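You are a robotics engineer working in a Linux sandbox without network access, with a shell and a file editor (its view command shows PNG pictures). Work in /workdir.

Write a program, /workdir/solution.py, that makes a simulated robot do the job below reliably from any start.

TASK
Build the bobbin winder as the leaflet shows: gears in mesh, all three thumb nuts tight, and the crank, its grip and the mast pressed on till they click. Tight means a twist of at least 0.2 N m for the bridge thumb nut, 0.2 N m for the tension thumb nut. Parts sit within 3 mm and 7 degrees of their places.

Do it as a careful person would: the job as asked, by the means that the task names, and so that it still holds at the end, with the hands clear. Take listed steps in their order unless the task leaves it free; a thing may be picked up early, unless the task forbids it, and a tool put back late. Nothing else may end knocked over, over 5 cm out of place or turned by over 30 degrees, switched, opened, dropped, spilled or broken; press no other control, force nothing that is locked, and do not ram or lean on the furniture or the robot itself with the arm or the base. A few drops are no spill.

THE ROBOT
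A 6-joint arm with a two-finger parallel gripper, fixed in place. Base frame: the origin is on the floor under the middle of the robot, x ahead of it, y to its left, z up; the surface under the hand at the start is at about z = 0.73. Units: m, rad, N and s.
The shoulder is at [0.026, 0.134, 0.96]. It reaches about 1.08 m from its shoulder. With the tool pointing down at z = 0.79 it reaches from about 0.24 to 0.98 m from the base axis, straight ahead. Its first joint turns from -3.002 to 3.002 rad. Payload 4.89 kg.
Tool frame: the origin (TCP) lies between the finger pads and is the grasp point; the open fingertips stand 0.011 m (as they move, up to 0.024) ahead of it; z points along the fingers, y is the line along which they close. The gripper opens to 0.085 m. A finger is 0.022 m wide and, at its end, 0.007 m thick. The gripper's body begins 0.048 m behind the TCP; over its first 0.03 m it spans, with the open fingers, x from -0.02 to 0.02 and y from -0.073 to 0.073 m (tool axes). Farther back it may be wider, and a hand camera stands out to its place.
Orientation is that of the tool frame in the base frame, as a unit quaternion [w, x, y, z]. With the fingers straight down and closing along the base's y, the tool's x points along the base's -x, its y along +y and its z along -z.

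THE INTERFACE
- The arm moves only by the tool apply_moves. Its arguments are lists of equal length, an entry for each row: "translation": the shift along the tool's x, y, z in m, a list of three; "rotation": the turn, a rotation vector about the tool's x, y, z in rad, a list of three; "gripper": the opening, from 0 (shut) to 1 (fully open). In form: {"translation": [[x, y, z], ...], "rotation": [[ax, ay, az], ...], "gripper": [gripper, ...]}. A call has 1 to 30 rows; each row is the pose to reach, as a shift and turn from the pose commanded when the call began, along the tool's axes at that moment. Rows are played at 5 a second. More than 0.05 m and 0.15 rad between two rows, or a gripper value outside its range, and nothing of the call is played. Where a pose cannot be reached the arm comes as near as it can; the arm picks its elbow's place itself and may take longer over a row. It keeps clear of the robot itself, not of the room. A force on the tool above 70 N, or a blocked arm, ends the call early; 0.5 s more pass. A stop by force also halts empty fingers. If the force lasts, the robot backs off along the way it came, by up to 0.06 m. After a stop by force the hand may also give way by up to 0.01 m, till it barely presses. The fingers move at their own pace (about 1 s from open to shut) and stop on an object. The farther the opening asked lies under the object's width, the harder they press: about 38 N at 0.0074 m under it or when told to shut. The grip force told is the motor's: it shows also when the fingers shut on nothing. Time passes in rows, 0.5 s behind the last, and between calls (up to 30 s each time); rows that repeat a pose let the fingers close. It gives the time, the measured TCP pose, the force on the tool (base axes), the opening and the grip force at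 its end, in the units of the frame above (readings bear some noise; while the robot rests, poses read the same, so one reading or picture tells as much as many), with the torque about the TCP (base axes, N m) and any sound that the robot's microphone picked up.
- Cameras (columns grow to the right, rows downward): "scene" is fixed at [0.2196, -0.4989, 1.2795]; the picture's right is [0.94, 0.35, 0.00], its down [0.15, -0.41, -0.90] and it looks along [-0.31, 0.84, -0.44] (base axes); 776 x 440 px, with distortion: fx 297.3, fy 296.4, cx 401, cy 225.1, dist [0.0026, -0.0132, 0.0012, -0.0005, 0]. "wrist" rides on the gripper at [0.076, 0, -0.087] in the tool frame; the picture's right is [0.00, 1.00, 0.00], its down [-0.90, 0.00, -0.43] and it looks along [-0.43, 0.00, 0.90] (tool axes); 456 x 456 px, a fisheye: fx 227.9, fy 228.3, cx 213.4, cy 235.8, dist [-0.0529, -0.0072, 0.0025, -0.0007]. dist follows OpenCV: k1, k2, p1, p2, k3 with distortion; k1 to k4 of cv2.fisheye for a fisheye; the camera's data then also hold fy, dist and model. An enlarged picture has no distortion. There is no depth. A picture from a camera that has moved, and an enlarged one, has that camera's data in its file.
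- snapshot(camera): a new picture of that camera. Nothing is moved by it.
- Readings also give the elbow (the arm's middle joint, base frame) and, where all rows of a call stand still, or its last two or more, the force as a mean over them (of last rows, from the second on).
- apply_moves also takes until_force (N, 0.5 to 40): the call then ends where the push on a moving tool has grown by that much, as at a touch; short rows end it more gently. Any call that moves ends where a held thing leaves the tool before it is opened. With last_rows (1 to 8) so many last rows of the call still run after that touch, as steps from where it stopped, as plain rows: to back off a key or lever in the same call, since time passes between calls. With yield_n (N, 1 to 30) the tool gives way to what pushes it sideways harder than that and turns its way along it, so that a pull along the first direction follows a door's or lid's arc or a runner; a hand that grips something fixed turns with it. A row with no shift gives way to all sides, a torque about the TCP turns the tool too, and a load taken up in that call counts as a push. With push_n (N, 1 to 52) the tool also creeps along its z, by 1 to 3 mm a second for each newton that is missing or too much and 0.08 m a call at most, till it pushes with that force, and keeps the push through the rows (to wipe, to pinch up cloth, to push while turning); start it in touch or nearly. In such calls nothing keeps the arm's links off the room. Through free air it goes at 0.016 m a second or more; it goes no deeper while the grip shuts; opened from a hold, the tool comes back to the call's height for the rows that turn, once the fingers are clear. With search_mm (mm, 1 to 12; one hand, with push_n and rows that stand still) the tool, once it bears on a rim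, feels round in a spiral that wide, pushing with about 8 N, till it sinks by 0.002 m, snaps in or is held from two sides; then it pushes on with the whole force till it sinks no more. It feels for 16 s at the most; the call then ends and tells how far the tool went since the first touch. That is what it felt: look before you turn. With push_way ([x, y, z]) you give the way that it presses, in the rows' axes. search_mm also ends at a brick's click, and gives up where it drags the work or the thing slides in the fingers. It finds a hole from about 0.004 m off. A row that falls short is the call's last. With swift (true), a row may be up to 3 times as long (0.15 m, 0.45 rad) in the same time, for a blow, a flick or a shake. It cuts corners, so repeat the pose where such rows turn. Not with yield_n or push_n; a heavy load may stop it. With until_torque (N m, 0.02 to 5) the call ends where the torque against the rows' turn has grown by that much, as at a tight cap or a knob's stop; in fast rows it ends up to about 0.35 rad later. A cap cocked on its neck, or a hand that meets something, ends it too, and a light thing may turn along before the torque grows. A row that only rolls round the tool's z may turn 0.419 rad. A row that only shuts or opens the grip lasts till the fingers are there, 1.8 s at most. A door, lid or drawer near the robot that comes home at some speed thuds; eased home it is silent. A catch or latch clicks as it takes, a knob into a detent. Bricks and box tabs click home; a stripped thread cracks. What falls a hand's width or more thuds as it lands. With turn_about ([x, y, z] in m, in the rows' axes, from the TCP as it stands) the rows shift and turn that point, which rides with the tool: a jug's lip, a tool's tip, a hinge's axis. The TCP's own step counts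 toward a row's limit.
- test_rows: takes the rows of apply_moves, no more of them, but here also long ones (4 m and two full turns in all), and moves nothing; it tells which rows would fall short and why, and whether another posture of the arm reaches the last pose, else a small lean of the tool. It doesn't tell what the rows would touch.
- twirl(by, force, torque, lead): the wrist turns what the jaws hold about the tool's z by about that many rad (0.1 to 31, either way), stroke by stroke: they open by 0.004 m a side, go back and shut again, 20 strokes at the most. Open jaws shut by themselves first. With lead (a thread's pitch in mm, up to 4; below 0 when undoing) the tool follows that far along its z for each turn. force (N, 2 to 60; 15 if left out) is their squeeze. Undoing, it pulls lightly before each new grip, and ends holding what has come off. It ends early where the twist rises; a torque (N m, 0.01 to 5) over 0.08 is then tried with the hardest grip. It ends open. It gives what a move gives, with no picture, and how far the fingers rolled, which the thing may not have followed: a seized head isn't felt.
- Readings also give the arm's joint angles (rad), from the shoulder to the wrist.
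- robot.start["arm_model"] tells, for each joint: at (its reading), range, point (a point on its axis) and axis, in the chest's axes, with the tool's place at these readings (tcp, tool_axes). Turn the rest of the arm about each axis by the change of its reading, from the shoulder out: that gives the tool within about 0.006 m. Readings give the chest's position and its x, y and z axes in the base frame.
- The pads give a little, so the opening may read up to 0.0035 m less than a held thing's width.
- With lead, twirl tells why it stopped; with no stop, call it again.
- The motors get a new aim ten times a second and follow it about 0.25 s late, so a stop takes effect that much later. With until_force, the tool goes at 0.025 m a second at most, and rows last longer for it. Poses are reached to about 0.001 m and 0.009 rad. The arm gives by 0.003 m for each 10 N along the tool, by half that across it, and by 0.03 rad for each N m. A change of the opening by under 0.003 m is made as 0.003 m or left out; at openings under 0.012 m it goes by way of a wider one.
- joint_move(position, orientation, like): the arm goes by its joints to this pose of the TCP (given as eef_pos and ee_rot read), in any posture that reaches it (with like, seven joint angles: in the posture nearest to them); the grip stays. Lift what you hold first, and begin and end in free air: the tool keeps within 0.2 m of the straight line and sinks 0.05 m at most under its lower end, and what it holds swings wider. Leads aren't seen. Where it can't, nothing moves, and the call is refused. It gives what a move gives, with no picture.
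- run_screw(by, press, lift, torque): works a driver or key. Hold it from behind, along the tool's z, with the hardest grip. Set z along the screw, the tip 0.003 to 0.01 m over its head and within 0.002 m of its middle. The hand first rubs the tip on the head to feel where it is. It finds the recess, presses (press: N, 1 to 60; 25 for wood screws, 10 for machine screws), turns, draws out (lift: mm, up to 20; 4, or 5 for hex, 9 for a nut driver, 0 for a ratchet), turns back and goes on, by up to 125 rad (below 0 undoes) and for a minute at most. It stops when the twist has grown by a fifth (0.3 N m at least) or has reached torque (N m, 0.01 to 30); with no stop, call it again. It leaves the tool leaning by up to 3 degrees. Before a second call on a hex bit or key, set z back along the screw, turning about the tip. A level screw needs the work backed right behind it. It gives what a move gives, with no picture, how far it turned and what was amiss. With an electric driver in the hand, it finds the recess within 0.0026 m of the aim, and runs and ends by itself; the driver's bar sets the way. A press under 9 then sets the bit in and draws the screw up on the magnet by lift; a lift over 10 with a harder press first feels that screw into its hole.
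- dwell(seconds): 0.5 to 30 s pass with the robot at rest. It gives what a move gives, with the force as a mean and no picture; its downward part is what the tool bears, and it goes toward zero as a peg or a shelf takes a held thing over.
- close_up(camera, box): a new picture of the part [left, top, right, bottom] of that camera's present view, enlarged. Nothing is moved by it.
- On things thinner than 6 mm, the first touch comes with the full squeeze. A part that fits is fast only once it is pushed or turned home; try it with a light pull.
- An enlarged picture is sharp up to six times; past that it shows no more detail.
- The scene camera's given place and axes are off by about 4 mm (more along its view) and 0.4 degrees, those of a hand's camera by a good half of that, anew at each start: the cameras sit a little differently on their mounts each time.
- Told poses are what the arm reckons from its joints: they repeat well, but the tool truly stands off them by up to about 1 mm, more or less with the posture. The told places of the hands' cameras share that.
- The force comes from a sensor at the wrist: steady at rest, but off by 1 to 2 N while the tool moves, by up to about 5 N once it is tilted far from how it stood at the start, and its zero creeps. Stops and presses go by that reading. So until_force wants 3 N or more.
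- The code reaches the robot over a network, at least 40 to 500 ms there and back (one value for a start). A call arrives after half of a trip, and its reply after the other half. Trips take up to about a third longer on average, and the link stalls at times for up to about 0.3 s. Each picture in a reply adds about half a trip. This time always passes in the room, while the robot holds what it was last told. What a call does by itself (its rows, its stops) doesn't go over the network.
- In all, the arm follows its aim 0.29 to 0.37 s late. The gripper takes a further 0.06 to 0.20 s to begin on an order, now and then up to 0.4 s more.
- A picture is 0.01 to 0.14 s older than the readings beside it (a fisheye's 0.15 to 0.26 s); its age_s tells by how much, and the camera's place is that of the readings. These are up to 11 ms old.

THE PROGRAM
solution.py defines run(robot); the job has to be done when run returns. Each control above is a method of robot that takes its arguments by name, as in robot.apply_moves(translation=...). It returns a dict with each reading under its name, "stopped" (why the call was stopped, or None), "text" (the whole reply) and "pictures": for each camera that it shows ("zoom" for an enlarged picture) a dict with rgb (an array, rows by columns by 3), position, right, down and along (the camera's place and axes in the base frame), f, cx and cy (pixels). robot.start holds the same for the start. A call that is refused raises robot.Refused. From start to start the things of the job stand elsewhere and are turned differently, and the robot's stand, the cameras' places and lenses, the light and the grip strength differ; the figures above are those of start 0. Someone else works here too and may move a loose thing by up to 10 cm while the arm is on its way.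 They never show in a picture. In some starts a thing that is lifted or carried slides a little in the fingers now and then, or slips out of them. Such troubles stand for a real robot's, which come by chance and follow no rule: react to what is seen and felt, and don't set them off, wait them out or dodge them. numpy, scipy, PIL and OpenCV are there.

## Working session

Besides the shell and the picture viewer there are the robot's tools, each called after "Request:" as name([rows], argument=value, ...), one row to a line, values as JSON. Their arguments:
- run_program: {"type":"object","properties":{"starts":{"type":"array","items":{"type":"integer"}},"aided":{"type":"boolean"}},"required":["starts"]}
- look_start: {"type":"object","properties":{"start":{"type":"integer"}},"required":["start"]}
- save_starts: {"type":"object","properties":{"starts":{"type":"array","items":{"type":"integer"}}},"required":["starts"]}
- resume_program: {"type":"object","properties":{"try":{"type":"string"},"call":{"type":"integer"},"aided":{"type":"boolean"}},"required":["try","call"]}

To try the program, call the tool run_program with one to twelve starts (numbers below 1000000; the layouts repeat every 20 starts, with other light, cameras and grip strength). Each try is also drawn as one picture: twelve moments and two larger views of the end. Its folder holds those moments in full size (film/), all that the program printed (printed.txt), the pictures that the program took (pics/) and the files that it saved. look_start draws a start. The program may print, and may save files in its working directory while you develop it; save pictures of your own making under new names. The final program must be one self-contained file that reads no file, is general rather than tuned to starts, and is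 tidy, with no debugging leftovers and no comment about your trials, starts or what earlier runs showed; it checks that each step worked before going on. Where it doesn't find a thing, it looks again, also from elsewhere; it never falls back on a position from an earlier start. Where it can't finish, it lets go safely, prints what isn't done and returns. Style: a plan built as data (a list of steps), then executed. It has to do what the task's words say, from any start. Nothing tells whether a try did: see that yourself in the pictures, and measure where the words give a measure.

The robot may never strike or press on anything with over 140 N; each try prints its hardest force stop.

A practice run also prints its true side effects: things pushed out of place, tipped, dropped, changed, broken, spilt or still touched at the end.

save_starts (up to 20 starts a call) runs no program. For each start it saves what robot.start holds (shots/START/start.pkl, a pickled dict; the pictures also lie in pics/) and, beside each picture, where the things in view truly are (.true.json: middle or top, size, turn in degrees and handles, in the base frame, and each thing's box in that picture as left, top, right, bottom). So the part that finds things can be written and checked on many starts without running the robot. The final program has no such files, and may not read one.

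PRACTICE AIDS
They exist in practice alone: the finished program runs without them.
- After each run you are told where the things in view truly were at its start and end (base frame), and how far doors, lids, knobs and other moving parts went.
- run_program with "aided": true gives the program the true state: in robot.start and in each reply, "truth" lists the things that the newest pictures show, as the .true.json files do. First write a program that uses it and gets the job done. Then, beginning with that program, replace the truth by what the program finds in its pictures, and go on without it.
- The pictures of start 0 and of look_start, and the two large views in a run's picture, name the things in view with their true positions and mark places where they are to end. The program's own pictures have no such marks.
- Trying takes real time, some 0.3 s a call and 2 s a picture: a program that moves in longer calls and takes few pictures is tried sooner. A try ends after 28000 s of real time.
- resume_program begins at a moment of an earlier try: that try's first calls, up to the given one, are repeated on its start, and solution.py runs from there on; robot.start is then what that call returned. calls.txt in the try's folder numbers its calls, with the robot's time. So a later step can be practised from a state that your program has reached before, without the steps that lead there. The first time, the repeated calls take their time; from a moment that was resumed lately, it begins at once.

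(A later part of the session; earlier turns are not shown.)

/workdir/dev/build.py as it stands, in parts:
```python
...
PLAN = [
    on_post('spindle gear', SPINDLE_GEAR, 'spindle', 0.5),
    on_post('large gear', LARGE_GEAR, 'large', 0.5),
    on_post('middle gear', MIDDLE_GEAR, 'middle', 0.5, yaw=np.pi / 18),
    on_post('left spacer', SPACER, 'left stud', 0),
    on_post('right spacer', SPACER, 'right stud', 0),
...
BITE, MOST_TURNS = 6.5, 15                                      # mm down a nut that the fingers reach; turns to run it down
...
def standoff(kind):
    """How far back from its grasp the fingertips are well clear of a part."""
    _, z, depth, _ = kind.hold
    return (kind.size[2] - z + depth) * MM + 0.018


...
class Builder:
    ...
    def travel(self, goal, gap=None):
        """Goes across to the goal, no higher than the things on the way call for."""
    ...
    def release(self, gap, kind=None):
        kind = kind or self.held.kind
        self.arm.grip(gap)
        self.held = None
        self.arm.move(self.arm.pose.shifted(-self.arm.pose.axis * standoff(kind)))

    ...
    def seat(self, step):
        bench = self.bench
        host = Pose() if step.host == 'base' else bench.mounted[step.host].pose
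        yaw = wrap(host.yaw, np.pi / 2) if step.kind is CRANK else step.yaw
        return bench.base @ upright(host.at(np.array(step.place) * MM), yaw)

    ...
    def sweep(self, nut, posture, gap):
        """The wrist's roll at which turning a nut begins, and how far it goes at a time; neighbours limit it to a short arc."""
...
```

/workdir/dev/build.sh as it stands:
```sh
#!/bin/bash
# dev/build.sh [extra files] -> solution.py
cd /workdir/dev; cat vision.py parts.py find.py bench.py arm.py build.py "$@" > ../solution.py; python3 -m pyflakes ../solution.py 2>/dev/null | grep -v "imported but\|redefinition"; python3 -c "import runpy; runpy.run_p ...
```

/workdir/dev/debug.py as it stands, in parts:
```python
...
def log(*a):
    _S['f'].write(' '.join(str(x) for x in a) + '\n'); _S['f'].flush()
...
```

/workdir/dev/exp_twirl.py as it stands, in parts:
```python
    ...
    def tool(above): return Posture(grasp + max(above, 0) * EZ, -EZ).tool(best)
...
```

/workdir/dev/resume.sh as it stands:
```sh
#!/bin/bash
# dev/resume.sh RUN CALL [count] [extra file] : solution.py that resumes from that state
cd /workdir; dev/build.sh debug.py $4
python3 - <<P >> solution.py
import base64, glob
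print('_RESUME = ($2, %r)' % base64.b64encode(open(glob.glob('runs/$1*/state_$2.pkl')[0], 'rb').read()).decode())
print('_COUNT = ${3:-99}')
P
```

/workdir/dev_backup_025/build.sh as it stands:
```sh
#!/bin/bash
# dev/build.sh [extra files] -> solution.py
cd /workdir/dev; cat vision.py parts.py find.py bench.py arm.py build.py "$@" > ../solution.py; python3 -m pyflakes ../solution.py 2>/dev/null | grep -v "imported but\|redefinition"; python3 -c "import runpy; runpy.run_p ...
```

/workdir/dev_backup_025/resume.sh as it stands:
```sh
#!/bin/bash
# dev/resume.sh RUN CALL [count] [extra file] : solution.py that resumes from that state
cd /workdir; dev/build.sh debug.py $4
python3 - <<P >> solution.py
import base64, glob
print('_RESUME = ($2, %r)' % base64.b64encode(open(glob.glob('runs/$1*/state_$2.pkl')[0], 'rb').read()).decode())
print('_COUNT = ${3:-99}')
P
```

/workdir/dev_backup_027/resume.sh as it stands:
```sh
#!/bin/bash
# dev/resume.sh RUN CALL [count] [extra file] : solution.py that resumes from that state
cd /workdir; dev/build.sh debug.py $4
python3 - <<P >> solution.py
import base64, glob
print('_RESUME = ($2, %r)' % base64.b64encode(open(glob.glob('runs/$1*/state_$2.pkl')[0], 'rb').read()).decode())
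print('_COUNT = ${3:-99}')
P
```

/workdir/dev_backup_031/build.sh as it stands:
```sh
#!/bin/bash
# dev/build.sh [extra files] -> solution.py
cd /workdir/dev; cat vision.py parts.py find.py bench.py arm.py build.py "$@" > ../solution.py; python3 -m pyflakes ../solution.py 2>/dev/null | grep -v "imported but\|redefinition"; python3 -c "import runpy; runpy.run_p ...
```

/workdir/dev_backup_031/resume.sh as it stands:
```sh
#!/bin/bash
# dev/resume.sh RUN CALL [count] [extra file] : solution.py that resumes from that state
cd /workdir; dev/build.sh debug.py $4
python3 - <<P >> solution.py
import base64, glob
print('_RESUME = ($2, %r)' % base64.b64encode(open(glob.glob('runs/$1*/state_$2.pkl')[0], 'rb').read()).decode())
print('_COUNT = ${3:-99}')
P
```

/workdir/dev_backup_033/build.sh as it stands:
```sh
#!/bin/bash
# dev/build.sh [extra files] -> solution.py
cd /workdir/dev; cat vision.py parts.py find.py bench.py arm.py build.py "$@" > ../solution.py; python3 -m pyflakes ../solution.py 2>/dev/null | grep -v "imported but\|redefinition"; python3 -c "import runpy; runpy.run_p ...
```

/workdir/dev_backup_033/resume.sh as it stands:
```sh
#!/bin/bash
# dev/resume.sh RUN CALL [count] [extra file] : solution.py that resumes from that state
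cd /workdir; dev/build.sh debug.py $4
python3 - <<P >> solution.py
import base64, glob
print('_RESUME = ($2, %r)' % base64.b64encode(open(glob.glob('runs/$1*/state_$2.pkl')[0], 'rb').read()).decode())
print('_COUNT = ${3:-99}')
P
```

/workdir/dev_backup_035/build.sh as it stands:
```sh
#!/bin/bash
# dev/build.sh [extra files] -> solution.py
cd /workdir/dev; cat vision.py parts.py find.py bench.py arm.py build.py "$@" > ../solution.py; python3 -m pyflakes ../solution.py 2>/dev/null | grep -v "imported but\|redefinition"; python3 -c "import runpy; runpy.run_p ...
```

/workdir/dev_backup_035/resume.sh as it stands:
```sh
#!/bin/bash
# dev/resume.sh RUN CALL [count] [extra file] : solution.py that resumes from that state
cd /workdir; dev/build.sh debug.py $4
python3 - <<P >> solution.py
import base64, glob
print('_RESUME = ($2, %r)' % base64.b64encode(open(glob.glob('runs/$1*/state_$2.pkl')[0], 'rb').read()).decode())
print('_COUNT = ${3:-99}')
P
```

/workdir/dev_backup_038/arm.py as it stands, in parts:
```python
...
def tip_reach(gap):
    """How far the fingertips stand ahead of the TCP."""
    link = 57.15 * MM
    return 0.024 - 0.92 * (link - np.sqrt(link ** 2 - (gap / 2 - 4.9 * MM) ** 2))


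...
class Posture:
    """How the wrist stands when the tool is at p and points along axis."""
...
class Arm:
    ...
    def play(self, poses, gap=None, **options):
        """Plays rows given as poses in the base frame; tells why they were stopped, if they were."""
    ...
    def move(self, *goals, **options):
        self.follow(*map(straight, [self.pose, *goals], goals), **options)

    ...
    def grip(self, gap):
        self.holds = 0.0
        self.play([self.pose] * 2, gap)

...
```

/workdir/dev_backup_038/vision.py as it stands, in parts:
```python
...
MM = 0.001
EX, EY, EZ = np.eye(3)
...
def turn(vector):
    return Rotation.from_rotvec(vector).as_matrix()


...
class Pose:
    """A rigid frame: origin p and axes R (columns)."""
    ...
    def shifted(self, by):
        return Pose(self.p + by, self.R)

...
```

```bash
cd /workdir && cat > dev/exp_tight.py <<'P'


def _experiment(b):
    step = [s for s in PLAN if s.name == 'left thumb nut'][0]
    arm, kind = b.arm, step.kind
    width = kind.hold[3] * MM
    posture = Posture(b.seat(step).p + ((kind.size[2] - BITE) * MM + tip_reach(width)) * EZ, -EZ)
    roll, arc = b.sweep(b.bench.mounted[step.name], posture, width + 0.012)
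    home = posture.tool(roll - 0.9)
    b.travel(home.shifted(standoff(kind) * EZ), width + 0.01)
    arm.move(home, gap=width + 0.01)
    arm.grip(0)
    arm.grip(0)
    def read(tag): log(tag, 'j7', arm.reply['joint angles'][-1], 'Tz', arm.reply['ft_torque'][2], 'gap', arm.gap, 'gf', arm.reply['grasp_force'])
    read('gripped')
    start = arm.pose
    for a in np.arange(1, 30) * 0.012:
        arm.play([start @ Pose(R=turn(EZ * a))] * 2)
        read(f'on {a:.3f}')
        if abs(arm.reply['ft_torque'][2]) > 0.27: break
    for a in a - np.arange(1, 40) * 0.012:
        arm.play([start @ Pose(R=turn(EZ * a))] * 2)
        read(f'back {a:.3f}')
    b.release(width + 0.01, kind)
P
grep "^==" runs/040_start113/log.txt | sed -n 7,9p; n=$(grep "^== right thumb nut" runs/040_start113/log.txt | head -1 | sed 's/.*#\([0-9]*\).*/\1/'); echo $n; dev/resume.sh 040_start113 $n 99 exp_tight.py; grep twirl runs/040_start113/log.txt | sed -n 18,23p | cut -c1-200
```

```text
== left thumb nut #139 t=273.4 real 421
== right thumb nut #202 t=590.0 real 941
== crank #231 t=790.0 real 1266
202
    #191 twirl by=1.8 force=15 torque=0.3 lead=1.0 t 530.6 z 797.9 gap 38.4 gf 0.1 F [ 0.6 -0.7 -0.6] Tz 0.0 j7 0.796   fingers rolled: 1.798|strokes: 2
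    #193 twirl by=1.8 force=15 torque=0.3 lead=1.0 t 543.3 z 797.2 gap 38.9 gf 0.1 F [ 0.6 -0.5  0.3] Tz 0.01 j7 0.794   fingers rolled: 1.798|strokes: 2
    #195 twirl by=1.8 force=15 torque=0.3 lead=1.0 t 556.4 z 797.4 gap 38.4 gf 0.0 F [ 0.3 -1.4  0.3] Tz -0.01 j7 0.798   fingers rolled: 1.798|strokes: 2
    #197 twirl by=1.8 force=15 torque=0.3 lead=1.0 t 569.1 z 796.4 gap 38.9 gf 0.1 F [ 0.  -0.7  0. ] Tz 0.0 j7 0.796   fingers rolled: 1.798|strokes: 2
    #199 twirl by=1.8 force=15 torque=0.3 lead=1.0 t 587.1 z 796.7 gap 38.4 gf 0.0 F [ 0.5 -0.8  0.1] Tz -0.01 j7 -0.904 STOP: the twist at the wrist rose to the torque asked for fingers rolled: 0.0|s
    #224 twirl by=15.707963267948966 force=15 torque=0.3 lead=1.0 t 690.2 z 801.6 gap 38.1 gf 0.1 F [ 1.6 -0.4  0.4] Tz -0.01 j7 0.759   fingers rolled: 15.708|strokes: 6
```

Request:
resume_program(try="040_start113", call=202)

```text
start 113: the program ran to its end; ended at 675 s after 63 calls; force stops 0; side effects: none; picture: runs/041_start113/film.png
truly, at the start (base frame, m): winder base middle [0.41, 0.463, 0.765], turned 43.0 degrees; large gear middle [0.739, 0.315, 0.762], turned -72.0 degrees; middle gear middle [0.474, 0.257, 0.741], turned -98.0 degrees; spindle gear middle [0.683, 0.162, 0.755], turned 142.0 degrees; bridge spacer middle [0.637, 0.251, 0.744], turned 119.0 degrees; bridge spacer middle [0.648, 0.178, 0.744], turned -44.0 degrees; gear bridge middle [0.602, 0.292, 0.748], turned 46.0 degrees; bare steel bobbin middle [0.254, 0.862, 0.736], turned -158.0 degrees; tension disc middle [0.191, 0.615, 0.747], turned -46.0 degrees; tension disc middle [0.241, 0.563, 0.747], turned -46.0 degrees; tension felt middle [0.141, 0.667, 0.747], turned -46.0 degrees; tension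 spring middle [0.089, 0.623, 0.744], turned -32.0 degrees; cone holder middle [0.202, 0.719, 0.753], turned -11.0 degrees; small thread cone middle [0.414, 0.738, 0.769], turned -76.0 degrees; bridge thumb nut middle [0.79, 0.239, 0.744], turned 58.0 degrees; bridge thumb nut middle [0.193, 0.517, 0.744], turned -46.0 degrees
truly, at the end (base frame, m): winder base middle [0.41, 0.462, 0.765], turned 43.0 degrees; large gear middle [0.463, 0.511, 0.772], turned -47.0 degrees; middle gear middle [0.424, 0.474, 0.758], turned -177.0 degrees; spindle gear middle [0.402, 0.454, 0.765], turned 164.0 degrees; bridge spacer middle [0.377, 0.43, 0.753], turned 177.0 degrees; gear bridge middle [0.441, 0.491, 0.763], turned 43.0 degrees; tension disc middle [0.191, 0.615, 0.747], turned -46.0 degrees; tension disc middle [0.241, 0.563, 0.747], turned -46.0 degrees; tension felt middle [0.141, 0.667, 0.747], turned -46.0 degrees; tension spring middle [0.089, 0.623, 0.744], turned -32.0 degrees; cone holder middle [0.202, 0.719, 0.753], turned -11.0 degrees; small thread cone middle [0.414, 0.738, 0.769], turned -76.0 degrees; bridge thumb nut middle [0.79, 0.239, 0.744], turned 58.0 degrees; bridge thumb nut middle [0.377, 0.43, 0.773], turned -48.0 degrees; winder crank middle [0.567, 0.181, 0.75], turned -130.0 degrees; crank grip middle [0.629, 0.128, 0.747], turned 145.0 degrees
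```

```bash
cd /workdir && grep "^gripped\|^on \|^back " runs/041_start113/log.txt | awk '{print $1,$2,$3,$4,$5,$6}' | paste - - - ; dev/build.sh; md5sum solution.py; grep -c "log(\|_Spy\|_RESUME" solution.py; mkdir -p dev_backup_042 && cp dev/*.py dev_backup_042/ && cp solution.py dev_backup_042/solution_final.py; diff dev_backup_038/solution_final.py solution.py
```

```text
gripped j7 -0.098 Tz 0.05 gap	on 0.012 j7 -0.094 Tz 0.13	on 0.024 j7 -0.077 Tz 0.23
on 0.036 j7 -0.063 Tz 0.24	on 0.048 j7 -0.047 Tz 0.15	on 0.060 j7 -0.04 Tz -0.02
on 0.072 j7 -0.026 Tz 0.16	on 0.084 j7 -0.017 Tz 0.09	on 0.096 j7 -0.003 Tz 0.16
on 0.108 j7 0.01 Tz 0.14	on 0.120 j7 0.019 Tz 0.07	on 0.132 j7 0.031 Tz 0.1
on 0.144 j7 0.049 Tz 0.0	on 0.156 j7 0.052 Tz 0.1	on 0.168 j7 0.066 Tz 0.16
on 0.180 j7 0.077 Tz 0.24	on 0.192 j7 0.087 Tz 0.19	on 0.204 j7 0.108 Tz 0.22
on 0.216 j7 0.12 Tz 0.29	back 0.204 j7 0.119 Tz -0.15	back 0.192 j7 0.098 Tz -0.32
back 0.180 j7 0.08 Tz -0.25	back 0.168 j7 0.07 Tz -0.34	back 0.156 j7 0.047 Tz -0.32
back 0.144 j7 0.042 Tz -0.12	back 0.132 j7 0.037 Tz -0.26	back 0.120 j7 0.017 Tz -0.26
back 0.108 j7 0.009 Tz -0.22	back 0.096 j7 -0.003 Tz -0.24	back 0.084 j7 -0.017 Tz -0.32
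back 0.072 j7 -0.028 Tz -0.29	back 0.060 j7 -0.042 Tz -0.3	back 0.048 j7 -0.052 Tz -0.29
back 0.036 j7 -0.063 Tz -0.33	back 0.024 j7 -0.075 Tz -0.26	back 0.012 j7 -0.093 Tz -0.3
back 0.000 j7 -0.098 Tz -0.21	back -0.012 j7 -0.11 Tz -0.23	back -0.024 j7 -0.133 Tz -0.21
back -0.036 j7 -0.136 Tz -0.16	back -0.048 j7 -0.15 Tz -0.27	back -0.060 j7 -0.159 Tz -0.26
back -0.072 j7 -0.173 Tz -0.24	back -0.084 j7 -0.18 Tz -0.23	back -0.096 j7 -0.202 Tz -0.18
back -0.108 j7 -0.206 Tz -0.14	back -0.120 j7 -0.225 Tz -0.19	back -0.132 j7 -0.232 Tz -0.2
back -0.144 j7 -0.244 Tz -0.2	back -0.156 j7 -0.25 Tz -0.14	back -0.168 j7 -0.272 Tz -0.11
back -0.180 j7 -0.278 Tz -0.13	back -0.192 j7 -0.3 Tz -0.13	back -0.204 j7 -0.302 Tz -0.08
back -0.216 j7 -0.314 Tz -0.12	back -0.228 j7 -0.328 Tz -0.13	back -0.240 j7 -0.344 Tz -0.12
back -0.252 j7 -0.349 Tz -0.1		
93d1491456185999dc7196a9458f52f7  solution.py
1
1289d1288
<     bite: float = 6.5       # how far down a nut the fingers reach to turn it; less where they would graze a neighbour
1304c1303
<     on_post('left thumb nut', BLACK_NUT, 'left stud', 20, 'screw', bite=4.5),
---
>     on_post('left thumb nut', BLACK_NUT, 'left stud', 20, 'screw'),
1320a1320
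> BITE, MOST_TURNS = 6.5, 15                                      # mm down a nut that the fingers reach; turns to run it down
2004a2005,2013
>     def sweep(self, nut, posture, gap):
>         """The wrist's roll at which turning a nut begins, and how far it goes at a time; neighbours limit it to a short arc."""
>         rolls = np.arange(26, -27, -1) / 10
>         room = np.array([self.clearances([posture.tool(roll)], gap, without=nut) for roll in rolls])
>         if room.min() > 4 * MM:
>             return wrist_roll(self.arm.pose), 5 * np.pi
>         closeness = np.exp(-room / (2 * MM)).sum(1)
>         return rolls[np.convolve(closeness, np.ones(19), 'valid').argmin()], 1.8
> 
2009,2016c2018,2024
<         grasp = self.seat(step).p + ((kind.size[2] - step.bite) * MM + tip_reach(width)) * EZ
< 
<         def tool(above):
<             return Posture(grasp + max(above, 0) * EZ, -EZ).tool(wrist_roll(arm.pose))
<         self.travel(tool(height + standoff(kind)), width + 0.01)
<         for _ in range(6):
<             arm.move(tool(height), gap=width + 0.01)
<             arm.take(arm.robot.twirl(by=31, force=15, torque=TWIST, lead=THREAD_PITCH))
---
>         posture = Posture(self.seat(step).p + ((kind.size[2] - BITE) * MM + tip_reach(width)) * EZ, -EZ)
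>         roll, arc = self.sweep(self.bench.mounted[step.name], posture, width + 0.012)
>         home = posture.tool(roll)
>         self.travel(home.shifted((height + standoff(kind)) * EZ), width + 0.01)
>         for _ in range(round(MOST_TURNS * 2 * np.pi / arc)):
>             arm.move(home.shifted(max(height, 0) * EZ), gap=width + 0.01)
>             arm.take(arm.robot.twirl(by=arc, force=15, torque=TWIST, lead=THREAD_PITCH))
```

```bash
cd /workdir && grep -n "log(" solution.py | head -3; cat > dev/exp_tight.py <<'P'


def _experiment(b):
    step = [s for s in PLAN if s.name == 'left thumb nut'][0]
    arm, kind = b.arm, step.kind
    width = kind.hold[3] * MM
    seat = b.seat(step).p
    posture = Posture(seat + ((kind.size[2] - BITE) * MM + tip_reach(width)) * EZ, -EZ)
    roll, arc = b.sweep(b.bench.mounted[step.name], posture, width + 0.012)
    home = posture.tool(roll - 0.4)
    def truth(tag, full=False):
        t = arm.robot.snapshot(camera='wrist').get('truth') or []
        if full: log(t)
        log('TRUE', tag, [(x.get('name'), {k: v for k, v in x.items() if 'turn' in k}) for x in t
                          if 'base' in x.get('name', '') or ('nut' in x.get('name', '') and np.linalg.norm(np.array(x.get('middle', x.get('top')))[:2] - seat[:2]) < 0.01)])
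    def read(tag): log('READ', tag, 'j7', arm.reply['joint angles'][-1], 'Tz', arm.reply['ft_torque'][2], arm.reply['stopped'])
    b.travel(home.shifted(standoff(kind) * EZ), width + 0.01)
    truth('before', True)
    for T in (0.1, 0.15, 0.2, 0.25, 0.3, 0.35, 0.4, 0.45, 0.5):
        arm.move(home, gap=width + 0.01)
        arm.grip(0)
        read('gripped')
        start = arm.pose
        arm.play([start @ Pose(R=turn(EZ * a)) for a in np.arange(1, 31) * 0.012], until_torque=T)
        read(f'until {T}')
        arm.grip(width + 0.01)
        truth(f'after {T}')
    b.release(width + 0.01, kind)
P
dev/resume.sh 040_start113 202 99 exp_tight.py
```

```text
190:        change = np.log(self.image + 20) - np.log(usual + 20)
```

Request:
resume_program(try="040_start113", call=202, aided=true)

```text
start 113: the program ran to its end; ended at 593 s after 2 calls; force stops 0; side effects: none; picture: runs/042_start113/film.png
truly, at the start (base frame, m): winder base middle [0.41, 0.463, 0.765], turned 43.0 degrees; large gear middle [0.739, 0.315, 0.762], turned -72.0 degrees; middle gear middle [0.474, 0.257, 0.741], turned -98.0 degrees; spindle gear middle [0.683, 0.162, 0.755], turned 142.0 degrees; bridge spacer middle [0.637, 0.251, 0.744], turned 119.0 degrees; bridge spacer middle [0.648, 0.178, 0.744], turned -44.0 degrees; gear bridge middle [0.602, 0.292, 0.748], turned 46.0 degrees; bare steel bobbin middle [0.254, 0.862, 0.736], turned -158.0 degrees; tension disc middle [0.191, 0.615, 0.747], turned -46.0 degrees; tension disc middle [0.241, 0.563, 0.747], turned -46.0 degrees; tension felt middle [0.141, 0.667, 0.747], turned -46.0 degrees; tension spring middle [0.089, 0.623, 0.744], turned -32.0 degrees; cone holder middle [0.202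, 0.719, 0.753], turned -11.0 degrees; small thread cone middle [0.414, 0.738, 0.769], turned -76.0 degrees; bridge thumb nut middle [0.79, 0.239, 0.744], turned 58.0 degrees; bridge thumb nut middle [0.193, 0.517, 0.744], turned -46.0 degrees
truly, at the end (base frame, m): winder base middle [0.41, 0.463, 0.765], turned 43.0 degrees; large gear middle [0.463, 0.512, 0.772], turned -47.0 degrees; spindle gear middle [0.402, 0.454, 0.765], turned 164.0 degrees; bridge spacer middle [0.376, 0.431, 0.753], turned 177.0 degrees; gear bridge middle [0.441, 0.491, 0.763], turned 43.0 degrees; bare steel bobbin middle [0.254, 0.862, 0.736], turned -158.0 degrees; tension disc middle [0.191, 0.615, 0.747], turned -46.0 degrees; tension disc middle [0.241, 0.563, 0.747], turned -46.0 degrees; tension felt middle [0.141, 0.667, 0.747], turned -46.0 degrees; tension spring middle [0.089, 0.623, 0.744], turned -32.0 degrees; cone holder middle [0.202, 0.719, 0.753], turned -11.0 degrees; small thread cone middle [0.414, 0.738, 0.769], turned -76.0 degrees; bridge thumb nut middle [0.79, 0.239, 0.744], turned 58.0 degrees; bridge thumb nut middle [0.377, 0.431, 0.773], turned -71.0 degrees; winder crank middle [0.567, 0.181, 0.75], turned -130.0 degrees; crank grip middle [0.629, 0.128, 0.747], turned 145.0 degrees
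~~~~~~~~~~~~~~~~~~~~~~~~~~~~~~~~^^^^
IndexError: too many indices for array: array is 0-dimensional, but 1 were indexed
```

```bash
cd /workdir && d=runs/$(ls runs | tail -1); echo $d; grep "^TRUE\|^READ\|Error" $d/log.txt | cut -c1-200; grep "^\[" $d/log.txt | cut -c1-700
```

```text
runs/042_start113
IndexError: too many indices for array: array is 0-dimensional, but 1 were indexed
IndexError: too many indices for array: array is 0-dimensional, but 1 were indexed
[{'name': 'winder base', 'centre': [0.41, 0.463, 0.765], 'size': [0.3, 0.136, 0.07], 'yaw': 43.0, 'tilt': 0, 'foot_top_z': [0.73, 0.8]}, {'name': 'large gear', 'centre': [0.463, 0.512, 0.772], 'size': [0.075, 0.075, 0.05], 'yaw': -47.0, 'tilt': 0, 'foot_top_z': [0.747, 0.797]}, {'name': 'spindle gear', 'centre': [0.402, 0.454, 0.765], 'size': [0.027, 0.027, 0.037], 'yaw': 164.0, 'tilt': 0, 'foot_top_z': [0.747, 0.784]}, {'name': 'bridge spacer', 'centre': [0.376, 0.431, 0.753], 'size': [0.016, 0.016, 0.014], 'yaw': 177.0, 'tilt': 0, 'foot_top_z': [0.746, 0.76]}, {'name': 'gear bridge', 'centre': [0.441, 0.491, 0.763], 'size': [0.198, 0.034, 0.006], 'yaw': 43.0, 'tilt': 0, 'foot_top_z': [0.76
```

```bash
cd /workdir && sed -i "s/if 'turn' in k/if k == 'yaw'/; s/x.get('middle', x.get('top'))/x['centre']/; s/truth('before', True)/truth('before')/" dev/exp_tight.py && dev/resume.sh 040_start113 202 99 exp_tight.py
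```

```text
(no output)
```

Request:
resume_program(try="040_start113", call=202, aided=true)

```text
start 113: the program ran to its end; ended at 687 s after 49 calls; force stops 0; side effects: none; picture: runs/043_start113/film.png
truly, at the start (base frame, m): winder base middle [0.41, 0.463, 0.765], turned 43.0 degrees; large gear middle [0.739, 0.315, 0.762], turned -72.0 degrees; middle gear middle [0.474, 0.257, 0.741], turned -98.0 degrees; spindle gear middle [0.683, 0.162, 0.755], turned 142.0 degrees; bridge spacer middle [0.637, 0.251, 0.744], turned 119.0 degrees; bridge spacer middle [0.648, 0.178, 0.744], turned -44.0 degrees; gear bridge middle [0.602, 0.292, 0.748], turned 46.0 degrees; bare steel bobbin middle [0.254, 0.862, 0.736], turned -158.0 degrees; tension disc middle [0.191, 0.615, 0.747], turned -46.0 degrees; tension disc middle [0.241, 0.563, 0.747], turned -46.0 degrees; tension felt middle [0.141, 0.667, 0.747], turned -46.0 degrees; tension spring middle [0.089, 0.623, 0.744], turned -32.0 degrees; cone holder middle [0.202, 0.719, 0.753], turned -11.0 degrees; small thread cone middle [0.414, 0.738, 0.769], turned -76.0 degrees; bridge thumb nut middle [0.79, 0.239, 0.744], turned 58.0 degrees; bridge thumb nut middle [0.193, 0.517, 0.744], turned -46.0 degrees
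truly, at the end (base frame, m): winder base middle [0.41, 0.463, 0.765], turned 43.0 degrees; large gear middle [0.463, 0.512, 0.772], turned -47.0 degrees; middle gear middle [0.423, 0.475, 0.758], turned -177.0 degrees; spindle gear middle [0.402, 0.454, 0.765], turned 164.0 degrees; bridge spacer middle [0.376, 0.431, 0.753], turned 177.0 degrees; gear bridge middle [0.441, 0.491, 0.763], turned 43.0 degrees; bare steel bobbin middle [0.254, 0.862, 0.736], turned -158.0 degrees; tension disc middle [0.191, 0.615, 0.747], turned -46.0 degrees; tension disc middle [0.241, 0.563, 0.747], turned -46.0 degrees; tension felt middle [0.141, 0.667, 0.747], turned -46.0 degrees; tension spring middle [0.089, 0.623, 0.744], turned -32.0 degrees; cone holder middle [0.202, 0.719, 0.753], turned -11.0 degrees; small thread cone middle [0.414, 0.738, 0.769], turned -76.0 degrees; bridge thumb nut middle [0.79, 0.239, 0.744], turned 58.0 degrees; bridge thumb nut middle [0.377, 0.431, 0.773], turned -78.0 degrees; winder crank middle [0.567, 0.181, 0.75], turned -130.0 degrees
```

```bash
cd /workdir && d=runs/$(ls runs | tail -1); echo $d; grep "^TRUE\|^READ\|Error\|heard" $d/log.txt | cut -c1-200
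```

```text
runs/043_start113
TRUE before [('winder base', {'yaw': 43.0}), ('bridge thumb nut', {'yaw': -71.0})]
READ gripped j7 -0.602 Tz -0.06 None
READ until 0.1 j7 -0.599 Tz -0.01 stopped in row 2: the torque grew by the amount asked; the commanded pose is now the measured one
TRUE after 0.1 [('winder base', {'yaw': 43.0}), ('bridge thumb nut', {'yaw': -71.0})]
READ gripped j7 -0.6 Tz -0.02 None
READ until 0.15 j7 -0.593 Tz -0.14 stopped in row 3: the torque grew by the amount asked; the commanded pose is now the measured one
TRUE after 0.15 [('winder base', {'yaw': 43.0}), ('bridge thumb nut', {'yaw': -71.0})]
READ gripped j7 -0.599 Tz 0.03 None
READ until 0.2 j7 -0.592 Tz -0.09 stopped in row 3: the torque grew by the amount asked; the commanded pose is now the measured one
TRUE after 0.2 [('winder base', {'yaw': 43.0}), ('bridge thumb nut', {'yaw': -71.0})]
READ gripped j7 -0.604 Tz 0.02 None
READ until 0.25 j7 -0.59 Tz -0.13 stopped in row 3: the torque grew by the amount asked; the commanded pose is now the measured one
TRUE after 0.25 [('winder base', {'yaw': 43.0}), ('bridge thumb nut', {'yaw': -71.0})]
READ gripped j7 -0.599 Tz -0.03 None
READ until 0.3 j7 -0.447 Tz -0.02 stopped in row 14: the torque grew by the amount asked; the commanded pose is now the measured one
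TRUE after 0.3 [('winder base', {'yaw': 43.0}), ('bridge thumb nut', {'yaw': -71.0})]
READ gripped j7 -0.6 Tz -0.03 None
READ until 0.35 j7 -0.41 Tz -0.24 stopped in row 18: the torque grew by the amount asked; the commanded pose is now the measured one
TRUE after 0.35 [('winder base', {'yaw': 43.0}), ('bridge thumb nut', {'yaw': -72.0})]
READ gripped j7 -0.602 Tz 0.01 None
READ until 0.4 j7 -0.382 Tz -0.12 stopped in row 20: the torque grew by the amount asked; the commanded pose is now the measured one
TRUE after 0.4 [('winder base', {'yaw': 43.0}), ('bridge thumb nut', {'yaw': -74.0})]
READ gripped j7 -0.602 Tz -0.01 None
READ until 0.45 j7 -0.321 Tz -0.21 stopped in row 26: the torque grew by the amount asked; the commanded pose is now the measured one
TRUE after 0.45 [('winder base', {'yaw': 43.0}), ('bridge thumb nut', {'yaw': -76.0})]
READ gripped j7 -0.609 Tz 0.02 None
READ until 0.5 j7 -0.257 Tz 0.09 stopped in row 30: the torque grew by the amount asked; the commanded pose is now the measured one
TRUE after 0.5 [('winder base', {'yaw': 43.0}), ('bridge thumb nut', {'yaw': -78.0})]
```

```bash
cd /workdir && dev/build.sh && md5sum solution.py dev_backup_042/solution_final.py && grep -c "_Spy\|_RESUME\|pickle\|truth" solution.py; tail -4 solution.py
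```

```text
93d1491456185999dc7196a9458f52f7  solution.py
93d1491456185999dc7196a9458f52f7  dev_backup_042/solution_final.py
0

def run(robot):
    left = Builder(robot).execute(PLAN)
    print('Not done: ' + ', '.join(step.name for step in left) if left else 'The bobbin winder is built.')
```

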